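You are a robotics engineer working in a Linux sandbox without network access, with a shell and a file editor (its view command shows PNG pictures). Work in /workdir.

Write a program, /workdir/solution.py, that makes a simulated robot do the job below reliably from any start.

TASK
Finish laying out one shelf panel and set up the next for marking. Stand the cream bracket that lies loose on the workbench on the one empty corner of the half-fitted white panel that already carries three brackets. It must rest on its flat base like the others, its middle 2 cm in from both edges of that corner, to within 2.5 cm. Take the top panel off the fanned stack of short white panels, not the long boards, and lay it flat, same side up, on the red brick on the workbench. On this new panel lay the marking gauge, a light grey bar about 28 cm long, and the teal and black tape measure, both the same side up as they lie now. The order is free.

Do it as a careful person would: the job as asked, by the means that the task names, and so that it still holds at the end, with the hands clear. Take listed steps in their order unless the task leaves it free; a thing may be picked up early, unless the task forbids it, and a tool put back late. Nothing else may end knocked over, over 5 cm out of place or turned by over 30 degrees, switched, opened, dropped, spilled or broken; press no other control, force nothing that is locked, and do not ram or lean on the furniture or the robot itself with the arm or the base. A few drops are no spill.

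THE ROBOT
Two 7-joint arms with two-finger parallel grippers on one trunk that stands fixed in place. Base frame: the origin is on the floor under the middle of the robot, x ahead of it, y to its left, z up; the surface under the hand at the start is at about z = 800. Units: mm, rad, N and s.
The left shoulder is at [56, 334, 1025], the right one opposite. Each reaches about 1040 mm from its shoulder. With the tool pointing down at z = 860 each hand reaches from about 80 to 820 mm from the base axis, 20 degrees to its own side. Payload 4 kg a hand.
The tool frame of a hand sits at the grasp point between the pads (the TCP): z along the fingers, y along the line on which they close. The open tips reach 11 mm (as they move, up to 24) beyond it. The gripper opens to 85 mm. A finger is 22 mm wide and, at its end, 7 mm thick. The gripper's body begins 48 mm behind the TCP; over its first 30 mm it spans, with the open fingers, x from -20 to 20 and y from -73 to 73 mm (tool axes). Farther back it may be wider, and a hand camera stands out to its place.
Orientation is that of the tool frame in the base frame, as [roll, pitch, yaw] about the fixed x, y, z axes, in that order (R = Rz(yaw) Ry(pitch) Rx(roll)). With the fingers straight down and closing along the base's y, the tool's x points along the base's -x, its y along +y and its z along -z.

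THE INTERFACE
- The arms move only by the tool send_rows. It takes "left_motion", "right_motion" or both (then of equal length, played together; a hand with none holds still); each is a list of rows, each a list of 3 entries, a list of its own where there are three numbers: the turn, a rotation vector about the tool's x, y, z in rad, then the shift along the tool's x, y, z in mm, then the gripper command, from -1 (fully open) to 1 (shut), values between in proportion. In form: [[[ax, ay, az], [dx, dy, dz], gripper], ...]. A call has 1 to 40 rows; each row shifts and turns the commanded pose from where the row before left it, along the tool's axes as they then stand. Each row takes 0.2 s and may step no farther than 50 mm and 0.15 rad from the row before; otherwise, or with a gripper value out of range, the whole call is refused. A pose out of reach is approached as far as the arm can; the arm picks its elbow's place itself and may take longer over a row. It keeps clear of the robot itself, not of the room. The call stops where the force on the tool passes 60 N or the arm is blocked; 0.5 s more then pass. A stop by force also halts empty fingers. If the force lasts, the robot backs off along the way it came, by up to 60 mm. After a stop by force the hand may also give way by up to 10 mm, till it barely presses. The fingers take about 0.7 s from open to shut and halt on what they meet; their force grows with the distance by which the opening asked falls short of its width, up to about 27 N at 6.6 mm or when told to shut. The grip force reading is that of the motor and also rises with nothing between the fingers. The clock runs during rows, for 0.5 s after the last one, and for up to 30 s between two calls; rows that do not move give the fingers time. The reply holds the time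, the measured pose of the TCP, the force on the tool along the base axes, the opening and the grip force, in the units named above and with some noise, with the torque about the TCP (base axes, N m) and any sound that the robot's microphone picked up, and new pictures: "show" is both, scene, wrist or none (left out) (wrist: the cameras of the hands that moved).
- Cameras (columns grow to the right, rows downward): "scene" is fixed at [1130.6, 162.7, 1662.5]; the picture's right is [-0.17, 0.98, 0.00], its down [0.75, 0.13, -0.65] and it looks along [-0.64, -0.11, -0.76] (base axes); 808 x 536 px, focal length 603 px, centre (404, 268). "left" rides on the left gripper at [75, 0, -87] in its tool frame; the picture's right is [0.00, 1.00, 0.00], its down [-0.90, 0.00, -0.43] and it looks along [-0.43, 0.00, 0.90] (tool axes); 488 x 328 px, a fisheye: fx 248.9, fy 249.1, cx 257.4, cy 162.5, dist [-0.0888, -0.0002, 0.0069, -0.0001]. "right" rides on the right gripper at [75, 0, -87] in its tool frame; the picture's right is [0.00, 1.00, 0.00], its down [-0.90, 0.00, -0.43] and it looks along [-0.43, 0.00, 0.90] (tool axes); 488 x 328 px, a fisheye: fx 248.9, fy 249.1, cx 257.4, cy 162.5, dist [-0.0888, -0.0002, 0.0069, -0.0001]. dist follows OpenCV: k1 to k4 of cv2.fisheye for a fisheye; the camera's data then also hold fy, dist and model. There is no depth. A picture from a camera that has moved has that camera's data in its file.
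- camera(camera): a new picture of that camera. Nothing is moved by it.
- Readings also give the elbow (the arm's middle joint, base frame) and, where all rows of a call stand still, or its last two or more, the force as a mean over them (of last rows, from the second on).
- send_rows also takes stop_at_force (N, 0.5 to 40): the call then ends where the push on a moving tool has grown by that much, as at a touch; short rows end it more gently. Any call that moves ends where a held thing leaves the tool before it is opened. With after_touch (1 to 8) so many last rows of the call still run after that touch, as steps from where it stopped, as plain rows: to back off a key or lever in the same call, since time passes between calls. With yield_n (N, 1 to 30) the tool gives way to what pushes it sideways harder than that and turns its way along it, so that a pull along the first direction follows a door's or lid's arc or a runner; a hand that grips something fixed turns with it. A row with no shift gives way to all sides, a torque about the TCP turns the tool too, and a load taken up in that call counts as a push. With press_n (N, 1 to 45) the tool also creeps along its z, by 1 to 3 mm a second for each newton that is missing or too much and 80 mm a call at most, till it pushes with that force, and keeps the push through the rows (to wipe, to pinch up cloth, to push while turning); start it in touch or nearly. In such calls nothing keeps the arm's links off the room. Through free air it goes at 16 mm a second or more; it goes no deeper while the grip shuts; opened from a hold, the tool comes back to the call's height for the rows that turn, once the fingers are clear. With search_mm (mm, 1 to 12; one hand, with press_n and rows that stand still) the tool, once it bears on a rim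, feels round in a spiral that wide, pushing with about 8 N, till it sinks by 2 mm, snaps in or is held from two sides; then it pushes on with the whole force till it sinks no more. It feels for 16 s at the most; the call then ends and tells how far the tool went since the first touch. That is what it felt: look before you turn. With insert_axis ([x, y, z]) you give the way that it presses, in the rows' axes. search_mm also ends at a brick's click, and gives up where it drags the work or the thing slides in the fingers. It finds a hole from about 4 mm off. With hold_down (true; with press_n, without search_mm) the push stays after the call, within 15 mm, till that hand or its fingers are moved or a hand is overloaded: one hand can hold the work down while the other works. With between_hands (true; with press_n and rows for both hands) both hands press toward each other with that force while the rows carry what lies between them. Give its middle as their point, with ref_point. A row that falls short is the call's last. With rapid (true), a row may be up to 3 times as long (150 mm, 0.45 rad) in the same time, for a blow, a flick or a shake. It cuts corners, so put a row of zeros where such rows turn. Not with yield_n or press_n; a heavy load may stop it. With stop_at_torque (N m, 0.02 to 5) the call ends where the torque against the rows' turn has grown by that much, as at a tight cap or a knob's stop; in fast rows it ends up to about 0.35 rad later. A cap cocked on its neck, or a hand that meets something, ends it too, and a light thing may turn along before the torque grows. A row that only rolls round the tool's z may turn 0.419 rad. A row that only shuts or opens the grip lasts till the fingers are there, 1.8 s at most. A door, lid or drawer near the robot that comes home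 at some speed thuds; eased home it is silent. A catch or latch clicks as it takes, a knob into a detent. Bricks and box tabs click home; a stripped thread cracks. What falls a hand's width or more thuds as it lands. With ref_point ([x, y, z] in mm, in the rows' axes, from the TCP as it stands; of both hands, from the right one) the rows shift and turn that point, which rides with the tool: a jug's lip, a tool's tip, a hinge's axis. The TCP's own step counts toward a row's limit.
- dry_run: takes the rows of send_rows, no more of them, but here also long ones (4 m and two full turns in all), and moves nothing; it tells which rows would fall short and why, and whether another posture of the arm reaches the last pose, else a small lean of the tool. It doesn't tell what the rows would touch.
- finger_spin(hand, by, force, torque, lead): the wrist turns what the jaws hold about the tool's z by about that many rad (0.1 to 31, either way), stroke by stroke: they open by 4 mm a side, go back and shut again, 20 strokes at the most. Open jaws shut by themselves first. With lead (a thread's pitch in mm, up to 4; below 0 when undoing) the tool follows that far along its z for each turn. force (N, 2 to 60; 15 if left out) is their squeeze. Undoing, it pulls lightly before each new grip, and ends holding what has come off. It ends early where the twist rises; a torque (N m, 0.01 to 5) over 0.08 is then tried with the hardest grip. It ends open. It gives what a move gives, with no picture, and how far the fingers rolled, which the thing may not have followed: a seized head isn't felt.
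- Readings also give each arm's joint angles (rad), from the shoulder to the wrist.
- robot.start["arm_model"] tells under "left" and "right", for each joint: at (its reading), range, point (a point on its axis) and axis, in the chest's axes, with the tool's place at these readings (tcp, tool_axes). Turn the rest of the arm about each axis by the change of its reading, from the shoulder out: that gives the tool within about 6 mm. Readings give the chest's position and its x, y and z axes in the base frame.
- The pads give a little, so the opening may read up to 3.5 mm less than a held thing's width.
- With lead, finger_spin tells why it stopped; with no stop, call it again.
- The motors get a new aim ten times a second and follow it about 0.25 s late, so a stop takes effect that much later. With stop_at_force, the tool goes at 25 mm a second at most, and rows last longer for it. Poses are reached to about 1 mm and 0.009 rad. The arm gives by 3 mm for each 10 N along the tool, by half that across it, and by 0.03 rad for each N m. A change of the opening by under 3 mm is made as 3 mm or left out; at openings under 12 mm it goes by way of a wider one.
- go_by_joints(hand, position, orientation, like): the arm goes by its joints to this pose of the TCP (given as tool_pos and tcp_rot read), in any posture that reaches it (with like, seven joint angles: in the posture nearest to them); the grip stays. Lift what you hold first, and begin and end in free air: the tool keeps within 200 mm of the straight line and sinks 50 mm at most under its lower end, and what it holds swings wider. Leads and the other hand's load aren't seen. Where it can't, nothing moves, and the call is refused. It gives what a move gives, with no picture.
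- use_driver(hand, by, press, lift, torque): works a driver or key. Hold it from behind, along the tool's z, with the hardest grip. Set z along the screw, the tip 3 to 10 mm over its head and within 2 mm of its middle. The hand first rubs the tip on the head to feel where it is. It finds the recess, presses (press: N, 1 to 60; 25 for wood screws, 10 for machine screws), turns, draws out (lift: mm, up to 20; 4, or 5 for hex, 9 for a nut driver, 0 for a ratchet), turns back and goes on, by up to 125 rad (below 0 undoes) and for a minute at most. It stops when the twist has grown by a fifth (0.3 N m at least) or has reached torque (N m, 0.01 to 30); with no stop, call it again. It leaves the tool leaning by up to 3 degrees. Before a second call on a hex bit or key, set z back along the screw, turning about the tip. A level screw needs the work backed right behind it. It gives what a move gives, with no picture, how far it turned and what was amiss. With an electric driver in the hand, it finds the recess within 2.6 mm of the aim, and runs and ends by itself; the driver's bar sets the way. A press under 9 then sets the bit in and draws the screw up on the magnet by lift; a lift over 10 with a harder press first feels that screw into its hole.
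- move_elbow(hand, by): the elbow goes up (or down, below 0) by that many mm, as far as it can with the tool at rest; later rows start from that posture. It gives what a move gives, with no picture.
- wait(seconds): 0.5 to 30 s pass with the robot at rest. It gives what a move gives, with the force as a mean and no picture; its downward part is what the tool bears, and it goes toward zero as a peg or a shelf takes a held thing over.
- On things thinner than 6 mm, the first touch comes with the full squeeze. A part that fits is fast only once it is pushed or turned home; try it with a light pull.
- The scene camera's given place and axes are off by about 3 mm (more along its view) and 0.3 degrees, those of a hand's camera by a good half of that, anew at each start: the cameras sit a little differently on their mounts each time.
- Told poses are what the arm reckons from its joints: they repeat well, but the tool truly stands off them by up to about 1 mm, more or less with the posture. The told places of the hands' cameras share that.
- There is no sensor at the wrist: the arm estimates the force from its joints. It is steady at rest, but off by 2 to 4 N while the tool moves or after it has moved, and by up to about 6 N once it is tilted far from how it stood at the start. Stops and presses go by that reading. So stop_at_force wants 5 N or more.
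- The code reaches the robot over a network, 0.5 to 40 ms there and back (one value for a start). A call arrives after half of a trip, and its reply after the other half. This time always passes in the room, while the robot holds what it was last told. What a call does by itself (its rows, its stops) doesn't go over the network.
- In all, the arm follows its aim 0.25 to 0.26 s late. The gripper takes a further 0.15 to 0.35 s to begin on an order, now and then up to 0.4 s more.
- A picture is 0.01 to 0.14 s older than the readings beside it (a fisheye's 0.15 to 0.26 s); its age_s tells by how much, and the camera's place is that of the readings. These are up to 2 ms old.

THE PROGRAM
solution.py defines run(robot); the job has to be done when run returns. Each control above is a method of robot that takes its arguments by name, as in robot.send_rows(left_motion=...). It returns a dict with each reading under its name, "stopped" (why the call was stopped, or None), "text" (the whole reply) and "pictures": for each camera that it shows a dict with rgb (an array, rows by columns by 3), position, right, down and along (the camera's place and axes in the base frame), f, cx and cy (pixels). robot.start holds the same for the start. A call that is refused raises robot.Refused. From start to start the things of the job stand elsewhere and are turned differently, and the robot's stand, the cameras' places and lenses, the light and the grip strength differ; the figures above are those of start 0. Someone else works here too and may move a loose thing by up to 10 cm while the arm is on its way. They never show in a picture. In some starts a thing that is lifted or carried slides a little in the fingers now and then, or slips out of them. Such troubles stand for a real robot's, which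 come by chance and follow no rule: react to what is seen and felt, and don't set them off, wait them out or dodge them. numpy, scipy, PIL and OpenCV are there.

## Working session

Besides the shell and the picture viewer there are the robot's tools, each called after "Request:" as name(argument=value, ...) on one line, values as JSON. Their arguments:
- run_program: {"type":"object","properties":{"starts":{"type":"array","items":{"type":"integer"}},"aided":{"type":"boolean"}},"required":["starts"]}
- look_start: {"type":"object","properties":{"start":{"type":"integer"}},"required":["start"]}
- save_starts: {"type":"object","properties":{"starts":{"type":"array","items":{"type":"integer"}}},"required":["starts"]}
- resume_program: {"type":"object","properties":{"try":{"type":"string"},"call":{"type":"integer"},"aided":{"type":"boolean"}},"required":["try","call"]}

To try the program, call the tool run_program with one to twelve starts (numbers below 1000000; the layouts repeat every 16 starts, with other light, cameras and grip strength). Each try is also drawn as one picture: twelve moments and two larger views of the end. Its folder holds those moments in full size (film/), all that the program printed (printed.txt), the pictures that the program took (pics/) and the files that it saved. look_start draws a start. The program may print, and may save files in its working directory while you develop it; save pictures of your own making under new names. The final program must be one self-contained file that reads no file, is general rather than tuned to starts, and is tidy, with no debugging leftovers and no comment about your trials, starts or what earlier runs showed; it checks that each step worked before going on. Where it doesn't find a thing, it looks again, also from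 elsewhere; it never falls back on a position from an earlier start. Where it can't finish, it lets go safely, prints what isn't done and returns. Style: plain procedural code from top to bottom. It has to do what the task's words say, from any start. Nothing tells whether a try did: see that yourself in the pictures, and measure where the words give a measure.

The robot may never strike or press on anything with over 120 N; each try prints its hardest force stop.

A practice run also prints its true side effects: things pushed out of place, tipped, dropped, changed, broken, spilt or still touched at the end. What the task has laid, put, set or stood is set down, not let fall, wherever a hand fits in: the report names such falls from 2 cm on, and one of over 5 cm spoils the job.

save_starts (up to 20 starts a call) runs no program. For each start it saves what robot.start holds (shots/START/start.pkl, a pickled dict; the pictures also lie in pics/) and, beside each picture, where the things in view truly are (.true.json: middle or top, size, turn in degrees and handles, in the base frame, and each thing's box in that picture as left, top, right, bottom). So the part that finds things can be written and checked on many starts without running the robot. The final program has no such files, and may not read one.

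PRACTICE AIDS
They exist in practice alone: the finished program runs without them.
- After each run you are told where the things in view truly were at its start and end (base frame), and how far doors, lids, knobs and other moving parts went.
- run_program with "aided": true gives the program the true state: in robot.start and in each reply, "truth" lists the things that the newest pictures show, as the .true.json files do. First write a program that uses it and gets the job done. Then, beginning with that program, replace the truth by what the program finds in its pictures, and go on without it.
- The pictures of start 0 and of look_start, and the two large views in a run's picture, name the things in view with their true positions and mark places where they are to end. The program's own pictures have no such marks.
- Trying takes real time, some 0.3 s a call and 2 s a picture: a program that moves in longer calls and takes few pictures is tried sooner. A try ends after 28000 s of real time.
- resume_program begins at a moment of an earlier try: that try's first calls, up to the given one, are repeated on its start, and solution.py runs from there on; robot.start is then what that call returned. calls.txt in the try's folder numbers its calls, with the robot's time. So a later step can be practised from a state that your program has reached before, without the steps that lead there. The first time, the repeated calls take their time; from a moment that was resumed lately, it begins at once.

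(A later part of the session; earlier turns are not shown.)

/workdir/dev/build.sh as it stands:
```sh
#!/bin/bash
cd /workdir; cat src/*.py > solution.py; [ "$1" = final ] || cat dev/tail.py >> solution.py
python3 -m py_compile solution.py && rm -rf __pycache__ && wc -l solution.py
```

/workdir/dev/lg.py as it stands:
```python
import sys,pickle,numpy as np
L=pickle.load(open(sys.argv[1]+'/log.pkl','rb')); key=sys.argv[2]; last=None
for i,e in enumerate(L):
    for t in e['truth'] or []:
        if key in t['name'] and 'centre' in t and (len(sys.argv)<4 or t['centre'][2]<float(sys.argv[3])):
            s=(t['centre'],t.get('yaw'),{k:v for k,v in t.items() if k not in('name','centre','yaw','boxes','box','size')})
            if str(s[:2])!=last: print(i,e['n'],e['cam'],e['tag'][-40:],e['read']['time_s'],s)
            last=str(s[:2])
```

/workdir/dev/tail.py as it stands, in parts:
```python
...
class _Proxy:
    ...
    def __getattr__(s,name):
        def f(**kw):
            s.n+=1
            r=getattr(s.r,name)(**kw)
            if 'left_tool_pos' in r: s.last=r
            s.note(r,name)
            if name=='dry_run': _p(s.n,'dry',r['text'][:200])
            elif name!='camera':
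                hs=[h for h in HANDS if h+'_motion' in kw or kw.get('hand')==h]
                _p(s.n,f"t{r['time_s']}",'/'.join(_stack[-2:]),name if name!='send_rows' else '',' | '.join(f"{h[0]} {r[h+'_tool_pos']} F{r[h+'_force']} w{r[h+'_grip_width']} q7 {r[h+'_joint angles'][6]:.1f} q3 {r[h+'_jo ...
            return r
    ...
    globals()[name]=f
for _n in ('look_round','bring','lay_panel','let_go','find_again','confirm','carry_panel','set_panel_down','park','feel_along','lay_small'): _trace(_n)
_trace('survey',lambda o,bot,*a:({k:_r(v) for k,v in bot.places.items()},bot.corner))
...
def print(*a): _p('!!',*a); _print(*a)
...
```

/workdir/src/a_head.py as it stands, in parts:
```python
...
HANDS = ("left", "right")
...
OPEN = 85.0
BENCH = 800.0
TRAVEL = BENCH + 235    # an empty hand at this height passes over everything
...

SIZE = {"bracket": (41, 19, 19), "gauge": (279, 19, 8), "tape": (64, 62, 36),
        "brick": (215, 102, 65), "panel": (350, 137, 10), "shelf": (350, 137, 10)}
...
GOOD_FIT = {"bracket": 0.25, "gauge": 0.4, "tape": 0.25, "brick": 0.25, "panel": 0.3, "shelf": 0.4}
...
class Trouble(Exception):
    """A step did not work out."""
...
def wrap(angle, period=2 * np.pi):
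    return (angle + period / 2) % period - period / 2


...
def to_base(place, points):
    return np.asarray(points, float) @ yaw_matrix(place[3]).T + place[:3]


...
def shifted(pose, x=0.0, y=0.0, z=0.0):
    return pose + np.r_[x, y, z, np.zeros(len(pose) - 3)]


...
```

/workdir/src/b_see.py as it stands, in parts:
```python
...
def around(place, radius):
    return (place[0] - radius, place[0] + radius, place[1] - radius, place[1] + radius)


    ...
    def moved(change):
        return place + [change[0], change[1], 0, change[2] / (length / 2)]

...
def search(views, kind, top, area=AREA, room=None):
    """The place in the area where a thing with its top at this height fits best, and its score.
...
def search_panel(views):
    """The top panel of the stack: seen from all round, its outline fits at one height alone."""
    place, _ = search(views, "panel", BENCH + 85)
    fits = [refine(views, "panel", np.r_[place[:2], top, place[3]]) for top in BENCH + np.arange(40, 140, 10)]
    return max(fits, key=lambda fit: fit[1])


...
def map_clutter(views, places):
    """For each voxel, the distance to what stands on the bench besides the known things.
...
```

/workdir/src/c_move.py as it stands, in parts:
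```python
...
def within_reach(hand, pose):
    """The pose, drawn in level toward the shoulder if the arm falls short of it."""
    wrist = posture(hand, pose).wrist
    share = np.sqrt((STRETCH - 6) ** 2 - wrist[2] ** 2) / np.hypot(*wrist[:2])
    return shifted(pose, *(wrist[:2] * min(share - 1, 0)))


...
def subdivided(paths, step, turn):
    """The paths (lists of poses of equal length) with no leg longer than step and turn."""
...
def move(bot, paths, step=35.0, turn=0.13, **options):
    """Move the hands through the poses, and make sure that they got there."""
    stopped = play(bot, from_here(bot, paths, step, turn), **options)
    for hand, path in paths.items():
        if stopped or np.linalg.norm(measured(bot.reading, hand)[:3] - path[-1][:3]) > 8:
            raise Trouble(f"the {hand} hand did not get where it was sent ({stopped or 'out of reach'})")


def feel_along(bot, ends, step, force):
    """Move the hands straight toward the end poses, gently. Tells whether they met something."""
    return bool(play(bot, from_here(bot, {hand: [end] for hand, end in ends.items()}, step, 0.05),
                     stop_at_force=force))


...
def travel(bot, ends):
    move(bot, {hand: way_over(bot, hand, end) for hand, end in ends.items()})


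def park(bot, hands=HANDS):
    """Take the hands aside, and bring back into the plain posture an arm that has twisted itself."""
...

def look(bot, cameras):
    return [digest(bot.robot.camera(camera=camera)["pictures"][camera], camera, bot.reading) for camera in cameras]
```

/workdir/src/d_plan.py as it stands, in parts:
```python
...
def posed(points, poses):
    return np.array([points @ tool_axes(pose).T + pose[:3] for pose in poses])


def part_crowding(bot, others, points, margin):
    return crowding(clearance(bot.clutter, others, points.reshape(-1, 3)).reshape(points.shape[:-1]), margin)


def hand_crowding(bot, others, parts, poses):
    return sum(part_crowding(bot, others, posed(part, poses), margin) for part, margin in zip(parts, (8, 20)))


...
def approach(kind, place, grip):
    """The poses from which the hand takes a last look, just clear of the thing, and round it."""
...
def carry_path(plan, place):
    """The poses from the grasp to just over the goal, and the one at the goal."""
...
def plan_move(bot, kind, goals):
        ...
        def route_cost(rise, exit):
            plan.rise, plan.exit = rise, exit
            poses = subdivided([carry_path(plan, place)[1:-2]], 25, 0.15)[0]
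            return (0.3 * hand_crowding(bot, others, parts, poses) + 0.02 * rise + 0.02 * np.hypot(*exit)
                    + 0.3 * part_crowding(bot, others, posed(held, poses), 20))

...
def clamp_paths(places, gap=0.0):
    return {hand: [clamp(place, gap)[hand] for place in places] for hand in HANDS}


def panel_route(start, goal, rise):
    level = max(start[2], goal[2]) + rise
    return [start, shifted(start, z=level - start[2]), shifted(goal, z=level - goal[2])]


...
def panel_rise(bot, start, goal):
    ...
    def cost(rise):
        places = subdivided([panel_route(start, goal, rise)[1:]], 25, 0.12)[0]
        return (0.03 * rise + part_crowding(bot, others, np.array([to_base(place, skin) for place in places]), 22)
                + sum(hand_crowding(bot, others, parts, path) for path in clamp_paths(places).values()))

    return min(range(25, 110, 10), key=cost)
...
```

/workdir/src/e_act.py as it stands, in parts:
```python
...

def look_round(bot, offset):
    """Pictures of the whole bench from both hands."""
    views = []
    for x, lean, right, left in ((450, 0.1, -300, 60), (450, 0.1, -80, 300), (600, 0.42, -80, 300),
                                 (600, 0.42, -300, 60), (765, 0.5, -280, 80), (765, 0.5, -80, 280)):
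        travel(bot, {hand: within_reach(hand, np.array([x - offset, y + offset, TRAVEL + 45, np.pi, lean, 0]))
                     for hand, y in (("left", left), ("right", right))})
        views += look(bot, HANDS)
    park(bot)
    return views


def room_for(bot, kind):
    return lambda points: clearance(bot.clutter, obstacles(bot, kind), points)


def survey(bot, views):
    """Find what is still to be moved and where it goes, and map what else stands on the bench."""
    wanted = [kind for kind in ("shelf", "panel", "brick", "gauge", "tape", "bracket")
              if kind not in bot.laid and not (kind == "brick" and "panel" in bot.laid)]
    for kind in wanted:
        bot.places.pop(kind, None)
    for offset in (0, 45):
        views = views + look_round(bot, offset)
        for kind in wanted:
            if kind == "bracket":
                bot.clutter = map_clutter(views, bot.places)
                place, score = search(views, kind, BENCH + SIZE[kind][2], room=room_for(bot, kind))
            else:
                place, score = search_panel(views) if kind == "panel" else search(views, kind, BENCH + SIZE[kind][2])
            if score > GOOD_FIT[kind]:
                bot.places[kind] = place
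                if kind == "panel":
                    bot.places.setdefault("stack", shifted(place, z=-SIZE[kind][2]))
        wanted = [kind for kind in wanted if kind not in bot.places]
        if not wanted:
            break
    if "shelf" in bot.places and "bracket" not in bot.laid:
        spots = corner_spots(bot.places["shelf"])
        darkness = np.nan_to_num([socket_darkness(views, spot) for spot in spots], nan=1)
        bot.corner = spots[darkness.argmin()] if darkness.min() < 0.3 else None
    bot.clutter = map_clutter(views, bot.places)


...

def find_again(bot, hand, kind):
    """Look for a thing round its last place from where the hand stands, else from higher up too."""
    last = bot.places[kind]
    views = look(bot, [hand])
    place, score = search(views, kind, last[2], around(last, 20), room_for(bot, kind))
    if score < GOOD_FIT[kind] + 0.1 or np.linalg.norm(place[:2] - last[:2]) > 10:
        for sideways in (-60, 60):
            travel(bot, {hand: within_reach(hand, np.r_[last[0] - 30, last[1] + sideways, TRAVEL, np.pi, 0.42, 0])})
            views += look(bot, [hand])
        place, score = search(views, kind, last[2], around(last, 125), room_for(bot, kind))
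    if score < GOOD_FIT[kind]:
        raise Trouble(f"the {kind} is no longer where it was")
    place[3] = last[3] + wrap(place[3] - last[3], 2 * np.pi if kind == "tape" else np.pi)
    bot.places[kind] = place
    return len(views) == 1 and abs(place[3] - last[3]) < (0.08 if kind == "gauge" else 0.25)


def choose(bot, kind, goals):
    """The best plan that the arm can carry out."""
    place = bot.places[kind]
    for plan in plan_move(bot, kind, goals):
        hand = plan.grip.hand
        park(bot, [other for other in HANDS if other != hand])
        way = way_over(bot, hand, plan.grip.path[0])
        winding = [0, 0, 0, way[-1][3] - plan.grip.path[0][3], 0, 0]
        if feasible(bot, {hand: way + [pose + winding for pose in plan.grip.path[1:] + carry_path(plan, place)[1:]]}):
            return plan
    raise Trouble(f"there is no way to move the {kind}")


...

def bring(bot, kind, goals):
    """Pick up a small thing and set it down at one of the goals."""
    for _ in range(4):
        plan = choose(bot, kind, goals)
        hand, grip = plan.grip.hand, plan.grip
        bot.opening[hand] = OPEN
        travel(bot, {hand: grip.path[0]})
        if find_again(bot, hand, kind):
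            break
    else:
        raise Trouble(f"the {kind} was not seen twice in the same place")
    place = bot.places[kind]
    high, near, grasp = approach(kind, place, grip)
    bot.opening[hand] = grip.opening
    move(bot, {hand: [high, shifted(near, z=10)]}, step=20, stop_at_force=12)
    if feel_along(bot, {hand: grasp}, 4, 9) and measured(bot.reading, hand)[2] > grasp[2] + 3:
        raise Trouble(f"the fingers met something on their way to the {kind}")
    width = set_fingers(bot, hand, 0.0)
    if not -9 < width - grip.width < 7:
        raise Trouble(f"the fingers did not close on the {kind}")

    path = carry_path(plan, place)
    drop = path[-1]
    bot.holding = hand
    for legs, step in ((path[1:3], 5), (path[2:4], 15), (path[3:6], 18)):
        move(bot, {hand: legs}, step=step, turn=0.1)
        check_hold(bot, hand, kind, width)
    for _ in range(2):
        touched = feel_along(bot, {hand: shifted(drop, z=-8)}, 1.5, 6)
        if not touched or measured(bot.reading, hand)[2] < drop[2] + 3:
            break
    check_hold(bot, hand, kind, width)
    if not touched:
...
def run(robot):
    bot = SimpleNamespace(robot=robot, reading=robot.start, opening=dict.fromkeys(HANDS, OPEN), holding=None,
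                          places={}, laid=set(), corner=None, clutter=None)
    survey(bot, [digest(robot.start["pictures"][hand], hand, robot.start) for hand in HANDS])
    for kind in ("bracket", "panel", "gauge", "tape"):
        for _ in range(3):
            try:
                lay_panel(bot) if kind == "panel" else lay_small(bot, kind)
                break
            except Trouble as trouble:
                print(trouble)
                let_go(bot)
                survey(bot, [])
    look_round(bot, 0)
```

View /workdir/dev/t.png

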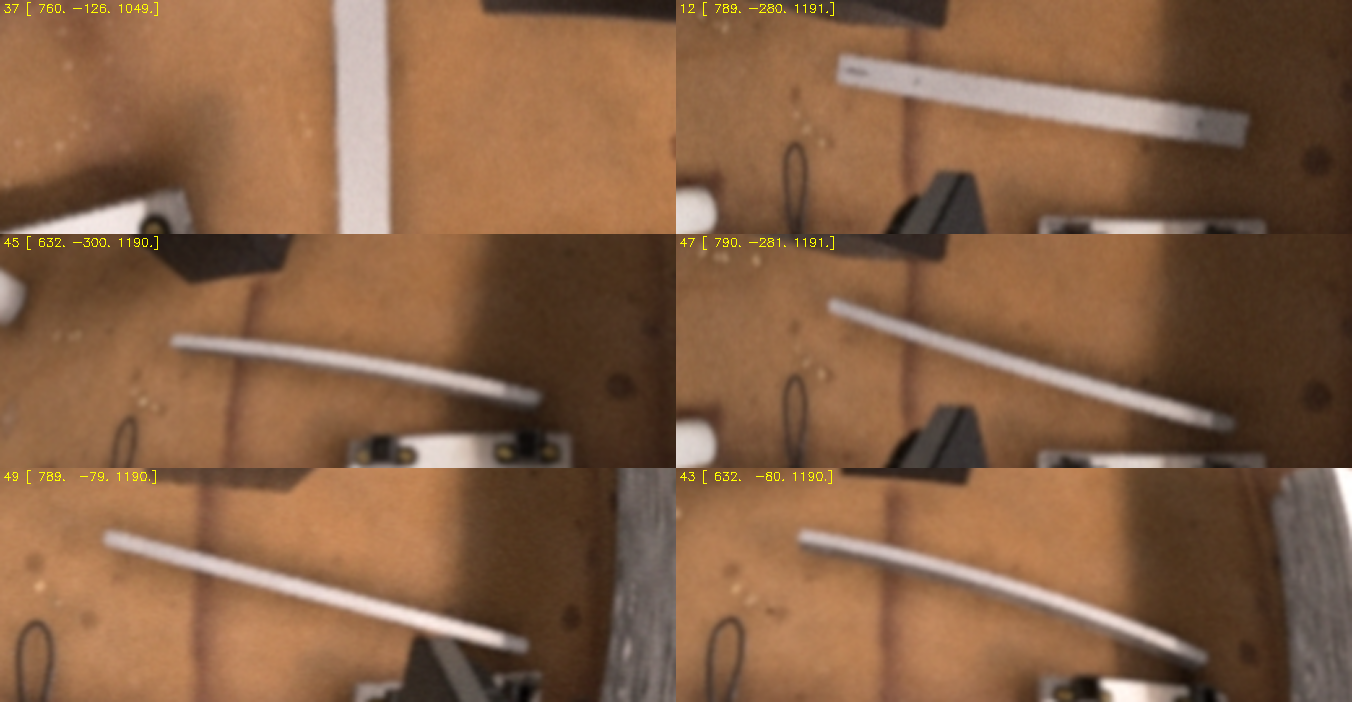

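```bash
cd /workdir && python3 - <<'E'
s=open('src/c_move.py').read()
s=s.replace('''def look(bot, cameras):
    return''','''def look(bot, cameras):
    """New pictures, taken once the arms have come to rest."""
    bot.reading = bot.robot.wait(seconds=0.5)
    return''')
open('src/c_move.py','w').write(s)

s=open('src/e_act.py').read()
old=s[s.index('def look_round('):s.index('def room_for(')]
new='''def look_round(bot, offset):
    """Pictures of the whole bench from both hands."""
    views = []
    for x, lean, right, left in ((450, 0.1, -460, -100), (450, 0.1, -280, 100), (450, 0.1, -80, 300),
                                 (450, 0.1, 100, 460), (600, 0.42, -80, 400), (600, 0.42, -260, 200),
                                 (600, 0.42, -440, 0), (765, 0.5, -280, 80), (765, 0.5, -80, 280)):
        travel(bot, {hand: within_reach(hand, np.array([x - offset, y + offset, TRAVEL + 45, np.pi, lean, 0]))
                     for hand, y in (("left", left), ("right", right))})
        views += look(bot, HANDS)
    park(bot)
    return views


'''
s=s.replace(old,new)
old=s[s.index('        for kind in wanted:\n            if kind == "bracket":'):s.index('        wanted = [kind for kind in wanted if kind not in bot.places]')]
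new='''        for kind in wanted:
            room = None
            if kind in SMALL:
                bot.clutter = map_clutter(views, bot.places)
                room = room_for(bot, kind) if kind != "tape" else None
            place, score = (search_panel(views) if kind == "panel"
                            else search(views, kind, BENCH + SIZE[kind][2], room=room))
            if score > GOOD_FIT[kind]:
                bot.places[kind] = place
                if kind == "panel":
                    bot.places.setdefault("stack", shifted(place, z=-SIZE[kind][2]))
'''
s=s.replace(old,new)
s=s.replace('''("shelf", "panel", "brick", "gauge", "tape", "bracket")''','''("shelf", "panel", "brick", "tape", "gauge", "bracket")''')
old=s[s.index('def find_again('):s.index('def choose(')]
new='''def still_there(bot, hand, kind):
    """Look at a thing from where the hand stands, and put its place right if it has not been moved."""
    last = bot.places[kind]
    place, score = search(look(bot, [hand]), kind, last[2], around(last, 20), room_for(bot, kind))
    place[3] = last[3] + wrap(place[3] - last[3], 2 * np.pi if kind == "tape" else np.pi)
    if (score < GOOD_FIT[kind] + 0.1 or np.linalg.norm(place[:2] - last[:2]) > 10
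            or abs(place[3] - last[3]) > (0.08 if kind == "gauge" else 0.25)):
        return False
    bot.places[kind] = place
    return True


def find_again(bot, hand, kind):
    """Look for a thing round its last place, from both sides."""
    last, views = bot.places[kind], []
    bot.opening[hand] = OPEN
    for sideways in (-60, 60):
        travel(bot, {hand: within_reach(hand, np.r_[last[0] + 10, last[1] + sideways, TRAVEL, np.pi, 0.42, 0])})
        views += look(bot, [hand])
    place, score = search(views, kind, last[2], around(last, 125), room_for(bot, kind))
    if score < GOOD_FIT[kind]:
        raise Trouble(f"the {kind} is no longer where it was")
    bot.places[kind] = place


'''
s=s.replace(old,new)
old=s[s.index('def bring('):s.index('    if feel_along(bot, {hand: grasp}, 4, 9)')]
new='''def come_near(bot, kind, grip):
    """Bring the open fingers just over a thing. Tells whether it was seen in its place all the way."""
    hand = grip.hand
    bot.opening[hand] = OPEN
    travel(bot, {hand: grip.path[0]})
    if not still_there(bot, hand, kind):
        return False
    high, near, _ = approach(kind, bot.places[kind], grip)
    move(bot, {hand: [high, shifted(near, z=10)]}, step=20, stop_at_force=12)
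    if still_there(bot, hand, kind):
        return True
    move(bot, {hand: [high]}, step=20)
    return False


def bring(bot, kind, goals):
    """Pick up a small thing and set it down at one of the goals."""
    for _ in range(4):
        plan = choose(bot, kind, goals)
        hand, grip = plan.grip.hand, plan.grip
        if come_near(bot, kind, grip):
            break
        find_again(bot, hand, kind)
    else:
        raise Trouble(f"the {kind} was not seen twice in the same place")
    place = bot.places[kind]
    _, near, grasp = approach(kind, place, grip)
    bot.opening[hand] = grip.opening
    move(bot, {hand: [shifted(near, z=5)] * 3})
'''
s=s.replace(old,new)
s=s.replace("    look_round(bot, 0)\n","    look(bot, ['scene'])\n")
open('src/e_act.py','w').write(s)

s=open('src/a_head.py').read()
s=s.replace('''SIZE = {''','''SMALL = ("bracket", "gauge", "tape")
SIZE = {''')
open('src/a_head.py','w').write(s)

s=open('src/d_plan.py').read()
s=s.replace('''            poses = subdivided([carry_path(plan, place)[1:-2]], 25, 0.15)[0]
            return (0.3 * hand_crowding(bot, others, parts, poses) + 0.02 * rise + 0.02 * np.hypot(*exit)
                    + 0.3 * part_crowding(bot, others, posed(held, poses), 20))''','''            path = carry_path(plan, place)
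            poses = subdivided([path[1:-2]], 25, 0.15)[0]
            return (0.3 * hand_crowding(bot, others, parts, [*poses, *subdivided([path[-3:-1]], 25, 1)[0]])
                    + 0.3 * part_crowding(bot, others, posed(held, poses), 20) + 0.04 * rise + 0.02 * np.hypot(*exit))''')
s=s.replace('''        places = subdivided([panel_route(start, goal, rise)[1:]], 25, 0.12)[0]
        return (0.03 * rise + part_crowding(bot, others, np.array([to_base(place, skin) for place in places]), 22)
                + sum(hand_crowding(bot, others, parts, path) for path in clamp_paths(places).values()))''','''        places = subdivided([panel_route(start, goal, rise)[1:]], 25, 0.12)[0]
        places = places[np.linalg.norm(places[:, :2] - start[:2], axis=1) > 40]
        return (0.1 * rise + part_crowding(bot, others, np.array([to_base(place, skin) for place in places]), 22)
                + sum(hand_crowding(bot, others, parts, path) for path in clamp_paths(places).values()))''')
open('src/d_plan.py','w').write(s)

s=open('dev/tail.py').read()
s=s.replace("elif name!='camera':","elif name not in('camera','wait'):").replace("'find_again',","'find_again','still_there',")
open('dev/tail.py','w').write(s)
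E
cat > dev/tr.sh <<'E'
#!/bin/bash
# compact trace
grep -v -e "look_round" -e "/park" -e "search:shelf" -e "search:panel" -e "search_panel" runs/$1/trace.txt | sed -e 's/lay_small:[a-z]*\///; s/: the force on the tool changed by as much as was asked.*/ TOUCH/; s/; the commanded.*//; s/ hand)/)/' | cut -c1-${2:-200}
E
chmod +x dev/tr.sh; dev/build.sh
```

```text
1090 solution.py
```

Request:
run_program(starts=[0,1,2,3], aided=true)

```text
start 0: the program ran to its end; ended at 847 s after 616 calls; force stops 0; side effects: none; picture: runs/008_start0/film.png
truly, at the start (base frame, mm): shelf bracket middle [318.0, -298.0, 809.0], turned 66.0 degrees; front corner of the half-fitted panel's bare end top [388.0, -293.0, 810.0], turned 0.0 degrees; shelf panel middle [470.0, 256.0, 885.0], turned -24.0 degrees; brick middle [410.0, -66.0, 832.0], turned 16.0 degrees; marking gauge strip middle [710.0, -120.0, 804.0], turned 0.0 degrees; tape measure middle [780.0, 153.0, 818.0], turned 98.0 degrees; shelf panel middle [468.0, 250.0, 875.0], turned -24.0 degrees; shelf panel middle [471.0, 262.0, 865.0], turned -22.0 degrees; shelf panel middle [469.0, 261.0, 855.0], turned -20.0 degrees; shelf panel middle [470.0, 262.0, 845.0], turned -18.0 degrees; shelf panel middle [471.0, 263.0, 835.0], turned -16.0 degrees; shelf panel middle [466.0, 261.0, 825.0], turned -13.0 degrees; shelf panel middle [459.0, 256.0, 815.0], turned -12.0 degrees; shelf panel middle [453.0, 253.0, 805.0], turned -10.0 degrees; crumpled paper wipe middle [435.0, 407.0, 812.0], its own corners [[419.0, 455.0, 808.0], [402.0, 350.0, 805.0], [475.0, 361.0, 813.0], [450.0, 468.0, 815.0]], 67% lying open; shelf bracket middle [390.0, -207.0, 819.0], turned -90.0 degrees
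truly, at the end (base frame, mm): shelf bracket middle [318.0, -298.0, 809.0], turned 66.0 degrees; front corner of the half-fitted panel's bare end top [388.0, -293.0, 810.0], turned 0.0 degrees; shelf panel middle [415.0, -64.0, 870.0], turned 19.0 degrees; brick middle [410.0, -66.0, 832.0], turned 16.0 degrees; marking gauge strip middle [710.0, -120.0, 804.0], turned 0.0 degrees; tape measure middle [409.0, -44.0, 893.0], turned 166.0 degrees; tape lock middle [375.0, -37.0, 893.0], slid to 0.0 (shut 0.0, open 7.0); tape hook middle [390.0, -67.0, 893.0], slid to -0.0 (shut 0.0, open 400.0); wrist loop middle [474.0, -14.0, 878.0]; long drawer board middle [626.0, -454.0, 885.0], turned -6.0 degrees; long drawer board middle [626.0, -452.0, 875.0], turned -6.0 degrees; long drawer board middle [628.0, -453.0, 865.0], turned -6.0 degrees; long drawer board middle [627.0, -449.0, 855.0], turned -6.0 degrees; shelf bracket middle [390.0, -207.0, 819.0], turned -90.0 degrees; long drawer board middle [630.0, -451.0, 845.0], turned -6.0 degrees; long drawer board middle [630.0, -446.0, 835.0], turned -6.0 degrees
truly, parts that move: spray button slides from 0 (shut) to 4 (open) mm: -0 at the start, -0 to -0 on the way, -0 at the end; pincers handle turns from 0 (shut) to 30 (open) degrees: -0 at the start, -0 to -0 on the way, -0 at the end; battery release button slides from 0 (shut) to 4 (open) mm: -0 at the start, -0 to -0 on the way, -0 at the end; charge gauge key slides from 0 (shut) to 2 (open) mm: -0 at the start, -0 to -0 on the way, -0 at the end; tape hook slides from 0 (shut) to 400 (open) mm: -0 at the start, -0 to -0 on the way, -0 at the end; blower trigger slides from 0 (shut) to 7 (open) mm: -0 at the start, -0 to -0 on the way, -0 at the end; tape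 lock slides from 0 (shut) to 7 (open) mm: 0 at the start, 0 to 0 on the way, 0 at the end
the bracket was not seen twice in the same place
the bracket was not seen twice in the same place
the bracket was not seen twice in the same place
the gauge was not seen twice in the same place
the gauge was not seen twice in the same place
the gauge was not seen twice in the same place

start 1: the program ran to its end; ended at 758 s after 513 calls; force stops 0; side effects: none; picture: runs/008_start1/film.png
truly, at the start (base frame, mm): shelf bracket middle [295.0, -253.0, 809.0], turned -112.0 degrees; front corner of the half-fitted panel's bare end top [388.0, -343.0, 810.0], turned 0.0 degrees; shelf panel middle [470.0, 206.0, 885.0], turned -24.0 degrees; brick middle [471.0, -47.0, 832.0], turned 15.0 degrees; marking gauge strip middle [693.0, -192.0, 804.0], turned -7.0 degrees; tape measure middle [634.0, 12.0, 818.0], turned 178.0 degrees; shelf panel middle [468.0, 200.0, 875.0], turned -24.0 degrees; shelf panel middle [471.0, 212.0, 865.0], turned -22.0 degrees; shelf panel middle [469.0, 211.0, 855.0], turned -20.0 degrees; shelf panel middle [470.0, 212.0, 845.0], turned -18.0 degrees; shelf panel middle [471.0, 213.0, 835.0], turned -16.0 degrees; shelf panel middle [466.0, 211.0, 825.0], turned -13.0 degrees; shelf panel middle [459.0, 206.0, 815.0], turned -12.0 degrees; shelf panel middle [453.0, 203.0, 805.0], turned -10.0 degrees; shelf bracket middle [390.0, -257.0, 819.0], turned -90.0 degrees; half-fitted shelf panel middle [550.0, -300.0, 805.0], turned 0.0 degrees
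truly, at the end (base frame, mm): shelf bracket middle [396.0, -337.0, 819.0], turned -90.0 degrees; front corner of the half-fitted panel's bare end top [388.0, -343.0, 810.0], turned 0.0 degrees; shelf panel middle [470.0, 206.0, 885.0], turned -24.0 degrees; brick middle [471.0, -47.0, 832.0], turned 15.0 degrees; marking gauge strip middle [693.0, -192.0, 804.0], turned -7.0 degrees; tape measure middle [496.0, -463.0, 908.0], turned 144.0 degrees; tape lock middle [467.0, -444.0, 908.0], slid to 0.0 (shut 0.0, open 7.0); wrist loop middle [563.0, -455.0, 900.0]; long drawer board middle [626.0, -504.0, 885.0], turned -6.0 degrees; long drawer board middle [626.0, -502.0, 875.0], turned -6.0 degrees; long drawer board middle [627.0, -499.0, 855.0], turned -6.0 degrees; long drawer board middle [630.0, -501.0, 845.0], turned -6.0 degrees; long drawer board middle [630.0, -496.0, 835.0], turned -6.0 degrees; pincers handle middle [448.0, 406.0, 804.0], turned to -0.0 degrees (shut 0.0, open 30.0); long drawer board middle [630.0, -499.0, 825.0], turned -6.0 degrees; steel pincers middle [443.0, 392.0, 805.0], turned -155.0 degrees
truly, parts that move: tape lock slides from 0 (shut) to 7 (open) mm: 0 at the start, 0 to 0 on the way, 0 at the end; pincers handle turns from 0 (shut) to 30 (open) degrees: -0 at the start, -0 to -0 on the way, -0 at the end; spray button slides from 0 (shut) to 4 (open) mm: -0 at the start, -0 to -0 on the way, -0 at the end; tape hook slides from 0 (shut) to 400 (open) mm: -0 at the start, -0 to -0 on the way, -0 at the end; hinge arm turns from 0 (shut) to 100 (open) degrees: -0 at the start, -0 to -0 on the way, -0 at the end; charge gauge key slides from 0 (shut) to 2 (open) mm: -0 at the start, -0 to -0 on the way, -0 at the end;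 battery release button slides from 0 (shut) to 4 (open) mm: -0 at the start, -0 to -0 on the way, -0 at the end; blower trigger slides from 0 (shut) to 7 (open) mm: -0 at the start, -0 to -0 on the way, -0 at the end
the left hand did not get where it was sent (out of reach)
the left hand did not get where it was sent (out of reach)
the left hand did not get where it was sent (out of reach)
the gauge was not seen twice in the same place
the gauge was not seen twice in the same place
the gauge was not seen twice in the same place

start 2: the program ran to its end; ended at 758 s after 532 calls; force stops 0; side effects: none; picture: runs/008_start2/film.png
truly, at the start (base frame, mm): shelf bracket middle [282.0, -113.0, 809.0], turned 56.0 degrees; front corner of the half-fitted panel's bare end top [388.0, -243.0, 810.0], turned 0.0 degrees; shelf panel middle [470.0, 306.0, 885.0], turned -24.0 degrees; brick middle [361.0, 33.0, 832.0], turned 10.0 degrees; marking gauge strip middle [713.0, 7.0, 804.0], turned -6.0 degrees; tape measure middle [666.0, 113.0, 818.0], turned 164.0 degrees; shelf panel middle [468.0, 300.0, 875.0], turned -24.0 degrees; shelf panel middle [471.0, 312.0, 865.0], turned -22.0 degrees; shelf panel middle [469.0, 311.0, 855.0], turned -20.0 degrees; shelf panel middle [470.0, 312.0, 845.0], turned -18.0 degrees; shelf panel middle [471.0, 313.0, 835.0], turned -16.0 degrees; shelf panel middle [466.0, 311.0, 825.0], turned -13.0 degrees; shelf bracket middle [390.0, -157.0, 819.0], turned -90.0 degrees; shelf panel middle [459.0, 306.0, 815.0], turned -12.0 degrees; shelf panel middle [453.0, 303.0, 805.0], turned -10.0 degrees; half-fitted shelf panel middle [550.0, -200.0, 805.0], turned 0.0 degrees
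truly, at the end (base frame, mm): shelf bracket middle [362.0, -243.0, 813.0], turned 90.0 degrees; front corner of the half-fitted panel's bare end top [388.0, -243.0, 810.0], turned 0.0 degrees; shelf panel middle [470.0, 306.0, 885.0], turned -24.0 degrees; brick middle [361.0, 33.0, 832.0], turned 10.0 degrees; marking gauge strip middle [643.0, -65.0, 804.0], turned -5.0 degrees; tape measure middle [494.0, -366.0, 908.0], turned -37.0 degrees; tape hook middle [521.0, -352.0, 908.0], slid to -0.0 (shut 0.0, open 400.0); tape lock middle [523.0, -385.0, 908.0], slid to 0.0 (shut 0.0, open 7.0); wrist loop middle [422.0, -367.0, 893.0]; long drawer board middle [626.0, -404.0, 885.0], turned -6.0 degrees; long drawer board middle [626.0, -402.0, 875.0], turned -6.0 degrees; long drawer board middle [628.0, -403.0, 865.0], turned -6.0 degrees; shelf panel middle [468.0, 300.0, 875.0], turned -24.0 degrees; long drawer board middle [627.0, -399.0, 855.0], turned -6.0 degrees; shelf panel middle [471.0, 312.0, 865.0], turned -22.0 degrees; shelf panel middle [469.0, 311.0, 855.0], turned -20.0 degrees
truly, parts that move: spray button slides from 0 (shut) to 4 (open) mm: -0 at the start, -0 to -0 on the way, -0 at the end; pincers handle turns from 0 (shut) to 30 (open) degrees: -0 at the start, -0 to -0 on the way, -0 at the end; tape lock slides from 0 (shut) to 7 (open) mm: 0 at the start, 0 to 0.1 on the way, 0 at the end; charge gauge key slides from 0 (shut) to 2 (open) mm: -0 at the start, -0 to -0 on the way, -0 at the end; battery release button slides from 0 (shut) to 4 (open) mm: -0 at the start, -0 to -0 on the way, -0 at the end; blower trigger slides from 0 (shut) to 7 (open) mm: -0 at the start, -0 to -0 on the way, -0 at the end; tape hook slides from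 0 (shut) to 400 (open) mm: -0 at the start, -0 to -0 on the way, -0 at the end
the left hand did not get where it was sent (stopped in row 10 (left hand): the held thing left the tool; the commanded pose is now the measured one)
the bracket was not seen twice in the same place
the bracket was not seen twice in the same place
the left hand did not get where it was sent (out of reach)
the left hand did not get where it was sent (out of reach)
the left hand did not get where it was sent (out of reach)
there is no way to move the gauge
there is no way to move the gauge
the right hand did not get where it was sent (stopped in row 8 (right hand): the held thing left the tool; the commanded pose is now the measured one)

start 3: the program ran to its end; ended at 553 s after 407 calls; force stops 0; side effects: none; picture: runs/008_start3/film.png
truly, at the start (base frame, mm): shelf bracket middle [289.0, -217.0, 809.0], turned 58.0 degrees; front corner of the half-fitted panel's bare end top [388.0, -343.0, 810.0], turned 0.0 degrees; shelf panel middle [470.0, 206.0, 885.0], turned -24.0 degrees; brick middle [376.0, -49.0, 832.0], turned -121.0 degrees; marking gauge strip middle [738.0, -143.0, 804.0], turned -166.0 degrees; tape measure middle [753.0, 170.0, 818.0], turned 171.0 degrees; shelf panel middle [468.0, 200.0, 875.0], turned -24.0 degrees; shelf panel middle [471.0, 212.0, 865.0], turned -22.0 degrees; shelf panel middle [469.0, 211.0, 855.0], turned -20.0 degrees; shelf panel middle [470.0, 212.0, 845.0], turned -18.0 degrees; shelf panel middle [471.0, 213.0, 835.0], turned -16.0 degrees; shelf panel middle [466.0, 211.0, 825.0], turned -13.0 degrees; shelf panel middle [459.0, 206.0, 815.0], turned -12.0 degrees; shelf panel middle [453.0,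 203.0, 805.0], turned -10.0 degrees; shelf bracket middle [390.0, -257.0, 819.0], turned -90.0 degrees; crumpled paper wipe middle [435.0, 357.0, 812.0], its own corners [[419.0, 405.0, 808.0], [402.0, 300.0, 805.0], [475.0, 311.0, 813.0], [450.0, 418.0, 815.0]], 67% lying open
truly, at the end (base frame, mm): shelf bracket middle [395.0, -342.0, 819.0], turned 91.0 degrees; front corner of the half-fitted panel's bare end top [388.0, -343.0, 810.0], turned 0.0 degrees; shelf panel middle [470.0, 206.0, 885.0], turned -24.0 degrees; brick middle [376.0, -49.0, 832.0], turned -121.0 degrees; marking gauge strip middle [738.0, -143.0, 804.0], turned -166.0 degrees; tape measure middle [753.0, 170.0, 818.0], turned 171.0 degrees; long drawer board middle [626.0, -504.0, 885.0], turned -6.0 degrees; long drawer board middle [626.0, -502.0, 875.0], turned -6.0 degrees; pincers handle middle [448.0, 406.0, 804.0], turned to -0.0 degrees (shut 0.0, open 30.0); steel pincers middle [443.0, 392.0, 805.0], turned -155.0 degrees; crumpled paper wipe middle [435.0, 357.0, 812.0], its own corners [[419.0, 405.0, 808.0], [402.0, 300.0, 805.0], [475.0, 311.0, 813.0], [450.0, 418.0, 815.0]], 67% lying open; profile offcut middle [603.0, 423.0, 843.0], turned -72.0 degrees; long drawer board middle [628.0, -503.0, 865.0], turned -6.0 degrees; long drawer board middle [627.0, -499.0, 855.0], turned -6.0 degrees; long drawer board middle [630.0, -501.0, 845.0], turned -6.0 degrees; screw box middle [365.0, 529.0, 828.0], turned -66.0 degrees
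truly, parts that move: pincers handle turns from 0 (shut) to 30 (open) degrees: -0 at the start, -0 to -0 on the way, -0 at the end; spray button slides from 0 (shut) to 4 (open) mm: -0 at the start, -0 to -0 on the way, -0 at the end; hinge arm turns from 0 (shut) to 100 (open) degrees: -0 at the start, -0 to -0 on the way, -0 at the end; charge gauge key slides from 0 (shut) to 2 (open) mm: -0 at the start, -0 to -0 on the way, -0 at the end; battery release button slides from 0 (shut) to 4 (open) mm: -0 at the start, -0 to -0 on the way, -0 at the end; tape hook slides from 0 (shut) to 400 (open) mm: -0 at the start, -0 to -0 on the way, -0 at the end; blower trigger slides from 0 (shut) to 7 (open) mm: -0 at the start, -0 to -0 on the way, -0 at the end
the left hand did not get where it was sent (out of reach)
the left hand did not get where it was sent (out of reach)
the left hand did not get where it was sent (out of reach)
there is no way to move the gauge
there is no way to move the gauge
there is no way to move the gauge
there is no way to move the tape
there is no way to move the tape
there is no way to move the tape
```

```bash
cd /workdir && dev/tr.sh 008_start0 170 | head -24; echo; for s in 1 2 3; do grep -e "search:panel" -e search_panel runs/008_start$s/trace.txt | head -4; done; dev/tr.sh 008_start1 170 | grep -B8 -m1 "out of reach"
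```

```text
  * search:brick ([414.1, -63.65, 865.0, 0.3], 0.52) 0.6s
  * search:tape ([781.35, 154.29, 836.0, 1.71], 0.59) 0.8s
  * search:gauge ([711.33, -118.7, 808.0, 0.0], 0.86) 0.5s
  * search:bracket ([324.76, -293.14, 819.0, 1.12], 0.36) 1.1s
  * survey ({'shelf': [552.89, -247.65, 810.0, 0.0], 'panel': [471.72, 257.16, 890.0, 2.72], 'stack': [471.72, 257.16, 880.0, 2.72], 'brick': [414.1, -63.65, 865.0, 0.3],
38 dry every row is in reach
  * choose:bracket ({'turn': 3.14, 'middle': [0.0, 0.0], 'width': 19.0, 'gap': 2.0, 'cost': 11.48, 'along': 0.3, 'across': 0.0, 'hand': 'right', 'opening': 44.0}, [397.9,
39 t57.3 bring:bracket  r [326.8, -286.8, 953.7] F[-0.4, 0.0, 0.7] w85.0 q7 0.6 q3 -0.2  
  * search:bracket ([317.98, -301.72, 819.0, 1.13], 0.44) 0.0s
42 t61.6 bring:bracket/find_again:right:bracket  r [334.8, -353.8, 1035.0] F[0.0, 1.2, -1.7] w85.0 q7 0.1 q3 0.1  
45 t64.4 bring:bracket/find_again:right:bracket  r [333.9, -233.3, 1034.6] F[0.6, -0.3, -0.2] w85.0 q7 -0.4 q3 -0.4  
  * search:bracket ([319.3, -298.97, 819.0, 1.42], 0.58) 0.0s
48 dry every row is in reach
  * choose:bracket ({'turn': 3.14, 'middle': [0.0, 0.0], 'width': 19.0, 'gap': 2.0, 'cost': 2.8, 'along': 0.3, 'across': 0.0, 'hand': 'right', 'opening': 44.0}, [397.9, -
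49 t70.4 bring:bracket  r [320.5, -293.6, 954.2] F[1.2, -0.8, 0.8] w85.0 q7 0.8 q3 -0.4  
  * search:bracket ([319.08, -301.09, 819.0, 1.16], 0.42) 0.0s
52 t75.2 bring:bracket/find_again:right:bracket  r [329.5, -359.8, 1035.6] F[0.4, 2.3, -1.8] w85.0 q7 0.3 q3 0.0  
55 t77.9 bring:bracket/find_again:right:bracket  r [328.8, -238.8, 1034.9] F[-0.2, -0.2, -1.5] w85.0 q7 -0.2 q3 -0.5  
  * search:bracket ([319.4, -299.32, 819.0, 1.36], 0.59) 0.0s
58 dry every row is in reach
  * choose:bracket ({'turn': 3.14, 'middle': [0.0, 0.0], 'width': 19.0, 'gap': 2.0, 'cost': 3.68, 'along': 0.3, 'across': 0.0, 'hand': 'right', 'opening': 44.0}, [397.9, 
59 t83.9 bring:bracket  r [319.9, -293.1, 953.9] F[-0.4, 1.1, 0.8] w85.0 q7 0.7 q3 -0.5  
  * search:bracket ([321.02, -296.38, 819.0, 1.1], 0.42) 0.0s
62 t88.7 bring:bracket/find_again:right:bracket  r [329.5, -359.7, 1035.3] F[0.8, 2.6, -1.2] w85.0 q7 0.4 q3 -0.1  

  * search:panel ([509.94, -486.84, 885.0, 3.03], 0.54) 0.6s
  * search_panel ([511.94, -485.56, 890.0, 3.04], 0.55) 4.1s
  * search:panel ([509.04, -486.57, 885.0, 3.03], 0.59) 0.5s
  * search_panel ([512.23, -485.39, 890.0, 3.04], 0.59) 3.7s
  * search:panel ([472.37, 310.48, 885.0, 2.72], 0.42) 0.6s
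  * search_panel ([471.14, 307.5, 890.0, 2.71], 0.5) 3.8s
  * search:panel ([506.9, -390.98, 885.0, 3.03], 0.44) 0.5s
  * search_panel ([510.18, -389.68, 890.0, 3.03], 0.44) 3.4s
  * search:panel ([509.3, -490.24, 885.0, 3.03], 0.56) 0.6s
  * search_panel ([511.0, -488.86, 890.0, 3.03], 0.59) 3.7s
  * search:panel ([507.85, -490.04, 885.0, 3.03], 0.58) 0.6s
  * search_panel ([511.4, -488.89, 890.0, 3.03], 0.62) 3.8s
81 t132.9 lay_panel/bring:tape  r [675.6, -31.2, 839.4] F[-1.1, 2.4, -4.5] w71.0 q7 -0.9 q3 -0.5  
82 t134.9 lay_panel/bring:tape  r [708.9, -113.7, 837.8] F[-1.3, 1.3, -2.4] w69.3 q7 -0.8 q3 -0.5  
83 t138.7 bring:tape/feel_along  r [709.4, -113.7, 821.0] F[-2.0, 1.6, -1.2] w69.3 q7 -0.8 q3 -0.5 stopped in row 16 (right) TOUCH
84 t140.0 lay_panel/bring:tape  r [709.4, -113.7, 821.0] F[-1.7, 2.0, -1.5] w85.1 q7 -0.8 q3 -0.5  
85 t141.5 lay_panel/bring:tape  r [707.4, -112.9, 865.7] F[-1.5, 1.2, -2.6] w85.1 q7 -0.8 q3 -0.5  
86 t142.7 lay_panel/bring:tape  r [700.4, -116.6, 944.7] F[-1.2, 0.9, -2.0] w85.1 q7 -0.7 q3 -0.5  
  * plan_panel [([457.45, -46.21, 875.0, 0.1], 2.59, [0.01, 0.0]), ([472.37, -44.64, 875.0, 0.1], 3.09, [0.01, 0.0])] 1.5s
88 t153.2 lay_panel  l [469.6, -284.3, 1035.1] F[-1.1, -1.9, -2.2] w85.1 q7 0.7 q3 -0.4 | r [499.0, -616.4, 1037.9] F[-1.4, 1.9, -2.0] w85.1 q7 1.8 q3 -1.0  left hand out
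!! the left hand did not get where it was sent (out of reach)
```

```bash
cd /workdir && dev/tr.sh 008_start2 190 | grep -B6 "left the tool;\|left the tool$" | head -40; python3 dev/lg.py runs/008_start2 bracket 815 | cut -c1-200;  python3 dev/lg.py runs/008_start2 "gauge strip" | cut -c1-200; python3 dev/lg.py runs/008_start2 "tape measure" | cut -c1-200
```

```text
  * search:bracket ([321.85, -200.12, 819.0, 0.86], 0.48) 0.0s
59 t85.6 bring:bracket  l [325.9, -195.2, 862.3] F[-0.8, 0.0, 0.5] w44.5 q7 -1.9 q3 -0.5  
60 t87.9 bring:bracket/feel_along  l [325.1, -194.9, 828.3] F[-2.1, -0.5, 0.7] w44.5 q7 -1.9 q3 -0.5  
61 t89.7 bring:bracket  l [325.3, -194.9, 828.6] F[-1.6, -0.3, -0.1] w18.7 q7 -1.9 q3 -0.5  
62 t91.0 bring:bracket  l [326.0, -196.4, 844.7] F[0.6, 0.6, -3.0] w18.7 q7 -1.9 q3 -0.5  
63 t91.9 bring:bracket  l [325.3, -195.8, 858.0] F[0.4, -0.1, -1.5] w18.7 q7 -1.9 q3 -0.5  
64 t94.4 bring:bracket  l [395.4, -238.4, 857.3] F[0.0, 1.4, -3.6] w0.0 q7 -2.5 q3 -0.2 stopped in row 10 (left): the held thing left the tool
!! the left hand did not get where it was sent (stopped in row 10 (left): the held thing left the tool
--
  * search:gauge ([713.33, 6.7, 808.0, 3.03], 0.56) 0.1s
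466 t652.5 bring:gauge  r [726.4, 7.7, 850.9] F[0.8, -0.6, 0.5] w43.9 q7 -0.9 q3 -0.5  
467 t654.2 bring:gauge/feel_along  r [725.8, 6.3, 828.4] F[0.5, -0.1, -0.1] w43.9 q7 -0.9 q3 -0.4  
468 t655.6 bring:gauge  r [725.9, 7.4, 828.5] F[1.0, -0.8, 0.9] w19.3 q7 -0.9 q3 -0.4  
469 t657.9 bring:gauge  r [695.8, 5.5, 844.2] F[1.6, -1.7, 0.5] w19.3 q7 -1.0 q3 -0.4  
470 t660.0 bring:gauge  r [696.3, 6.5, 937.5] F[0.8, -1.5, -0.7] w18.7 q7 -0.9 q3 -0.5  
471 t662.0 bring:gauge  r [643.9, -91.0, 937.7] F[-0.5, -0.6, 0.5] w0.0 q7 -1.0 q3 -0.5 stopped in row 8 (right): the held thing left the tool
!! the right hand did not get where it was sent (stopped in row 8 (right): the held thing left the tool
0 0 scene  0.0 ([282.0, -113.0, 809.0], 56.0, {'tilt': 0, 'foot_top_z': [800.0, 819.0]})
22 44 left t/bring:bracket/still_there:left:bracket 64.1 ([321.0, -205.0, 809.0], 66.0, {'tilt': 0, 'foot_top_z': [800.0, 819.0]})
27 70 left survey/look_round 109.5 ([362.0, -243.0, 813.0], 90.0, {'tilt': 33, 'foot_top_z': [800.0, 826.0]})
0 0 scene  0.0 ([713.0, 7.0, 804.0], -6.0, {'tilt': 0, 'foot_top_z': [800.0, 808.0]})
197 477 left survey/look_round 674.4 ([643.0, -65.0, 804.0], -5.0, {'tilt': 0, 'foot_top_z': [800.0, 808.0]})
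0 0 scene  0.0 ([666.0, 113.0, 818.0], 164.0, {'tilt': 0, 'foot_top_z': [800.0, 836.0]})
217 530 right lay_small:tape 757.5 ([494.0, -366.0, 908.0], -37.0, {'tilt': 0, 'foot_top_z': [890.0, 926.0]})
```

```bash
cd /workdir && dev/tr.sh 008_start0 230 | grep -A9 -m1 "choose:gauge"; dev/tr.sh 008_start1 230 | grep -A5 -m1 "choose:gauge"; grep -h "choose:bracket" runs/008_start[123]/trace.txt | cut -c1-250 | head -5; python3 - <<'E'
import pickle
for s in (0,2):
    L=pickle.load(open(f'/workdir/runs/008_start{s}/log.pkl','rb'))
    print([(i,e['tag'].split('/')[-1][6:]) for i,e in enumerate(L) if 'still' in e['tag'] or 'find' in e['tag']][:6],[i for i,e in enumerate(L) if 'still_there' in e['tag'] and 'gauge' in e['tag']][:4],[i for i,e in enumerate(L) if 'still_there' in e['tag'] and 'bracket' in e['tag']][:12])
E
```

```text
  * choose:gauge ({'turn': 3.14, 'middle': [0.0, 0.0], 'width': 19.0, 'gap': 0.8, 'cost': 0.0, 'along': 0.0, 'across': 0.0, 'hand': 'right', 'opening': 44.0}, [405.15, -27.52, 883.0, 0.31], 20, [-21.21, -21.21], 2.14) 2.1s
311 t437.3 bring:gauge  r [700.0, -121.7, 950.7] F[0.2, 1.0, -0.2] w85.0 q7 -0.5 q3 -0.6  
  * search:gauge ([711.77, -119.8, 808.0, 0.0], 0.78) 0.1s
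314 t443.0 bring:gauge  r [712.1, -120.4, 852.0] F[0.7, 0.4, 0.5] w85.0 q7 -0.5 q3 -0.6  
  * search:gauge ([693.4, -120.15, 808.0, -0.0], 0.42) 0.1s
317 t445.6 bring:gauge  r [700.6, -122.7, 950.6] F[0.9, 1.9, -0.6] w85.0 q7 -0.5 q3 -0.6  
318 t447.7 bring:gauge/find_again:right:gauge  r [721.9, -179.3, 1034.4] F[-1.6, 3.0, 1.0] w85.0 q7 -0.6 q3 -0.7  
321 t450.4 bring:gauge/find_again:right:gauge  r [721.9, -60.1, 1034.9] F[0.4, 0.7, 0.2] w85.0 q7 -0.7 q3 -0.6  
  * search:gauge ([713.0, -119.08, 808.0, 0.0], 0.7) 0.1s
324 dry every row is in reach
  * choose:gauge ({'turn': 0.0, 'middle': [0.0, 0.0], 'width': 19.0, 'gap': 0.8, 'cost': 2.98, 'along': 0.0, 'across': -0.1, 'hand': 'right', 'opening': 44.0}, [496.09, -445.55, 898.0, 3.04], 35, [-21.21, 21.21], 5.0) 2.8s
209 t332.9 bring:gauge  r [690.9, -203.9, 950.7] F[-0.9, 1.8, -1.5] w85.1 q7 -0.5 q3 -0.7  
  * search:gauge ([691.35, -190.56, 808.0, 3.01], 0.84) 0.1s
212 t338.7 bring:gauge  r [690.9, -194.8, 854.6] F[-2.0, 0.7, -2.3] w85.1 q7 -0.6 q3 -0.7  
  * search:gauge ([678.9, -188.85, 808.0, 3.01], 0.42) 0.1s
215 t341.4 bring:gauge  r [689.8, -204.5, 951.6] F[-0.5, 2.0, -1.4] w85.1 q7 -0.5 q3 -0.7  
  * choose:bracket ({'turn': 3.14, 'middle': [0.0, 0.0], 'width': 19.0, 'gap': 2.0, 'cost': 1.2, 'along': 0.3, 'across': 0.0, 'hand': 'right', 'opening': 44.0}, [395.64, -343.26, 829.0, 1.57], 20, [0.0, 0.0], 3.93) 1.5s
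48 t69.7 choose:bracket/park  r [460.8, -429.5, 1061.2] F[-1.1, 1.2, -0.1] w85.1 q7 0.0 q3 -0.7  
  * choose:bracket ({'turn': 0.0, 'middle': [0.0, 0.0], 'width': 19.0, 'gap': 2.0, 'cost': 1.2, 'along': -0.3, 'across': 0.0, 'hand': 'left', 'opening': 44.0}, [395.64, -343.26, 829.0, 1.57], 20, [0.0, 0.0], 3.94) 1.4s
  * choose:bracket ({'turn': 3.14, 'middle': [0.0, 0.0], 'width': 19.0, 'gap': 2.0, 'cost': 2.1, 'along': 0.3, 'across': 0.0, 'hand': 'left', 'opening': 44.0}, [395.44, -244.7, 829.0, 1.57], 20, [0.0, 0.0], 3.39) 1.9s
  * choose:bracket ({'turn': 3.14, 'middle': [0.0, 0.0], 'width': 19.0, 'gap': 2.0, 'cost': 1.2, 'along': 0.3, 'across': 0.0, 'hand': 'left', 'opening': 44.0}, [395.44, -244.7, 829.0, 1.57], 20, [0.0, 0.0], 2.42) 1.6s
[(21, 'there:right:bracket'), (22, 'gain:right:bracket'), (23, 'gain:right:bracket'), (24, 'there:right:bracket'), (25, 'gain:right:bracket'), (26, 'gain:right:bracket')] [120, 121, 124, 125] [21, 24, 27, 30, 51, 54, 57, 58, 61, 82, 83, 86]
[(21, 'there:left:bracket'), (22, 'there:left:bracket'), (23, 'gain:left:bracket'), (24, 'gain:left:bracket'), (25, 'there:left:bracket'), (26, 'there:left:bracket')] [195, 196] [21, 22, 25, 26, 45, 48, 51, 54, 75, 78, 81, 84]
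```

```bash
cd /workdir && python3 - <<'E'
import pickle,cv2,numpy as np
ims=[]
for s,idx in ((0,(21,22,58,121)),(2,(25,26,45,196))):
    L=pickle.load(open(f'/workdir/runs/008_start{s}/log.pkl','rb'))
    for i in idx:
        im=np.ascontiguousarray(L[i]['pic']['rgb'][:,:,::-1])[:,60:440].copy(); cv2.putText(im,f'{s}:{i}',(5,16),0,0.5,(0,255,255),1); ims.append(im)
cv2.imwrite('dev/t.png',np.vstack([np.hstack(ims[:4]),np.hstack(ims[4:])]))
E
```

```text
(no output)
```

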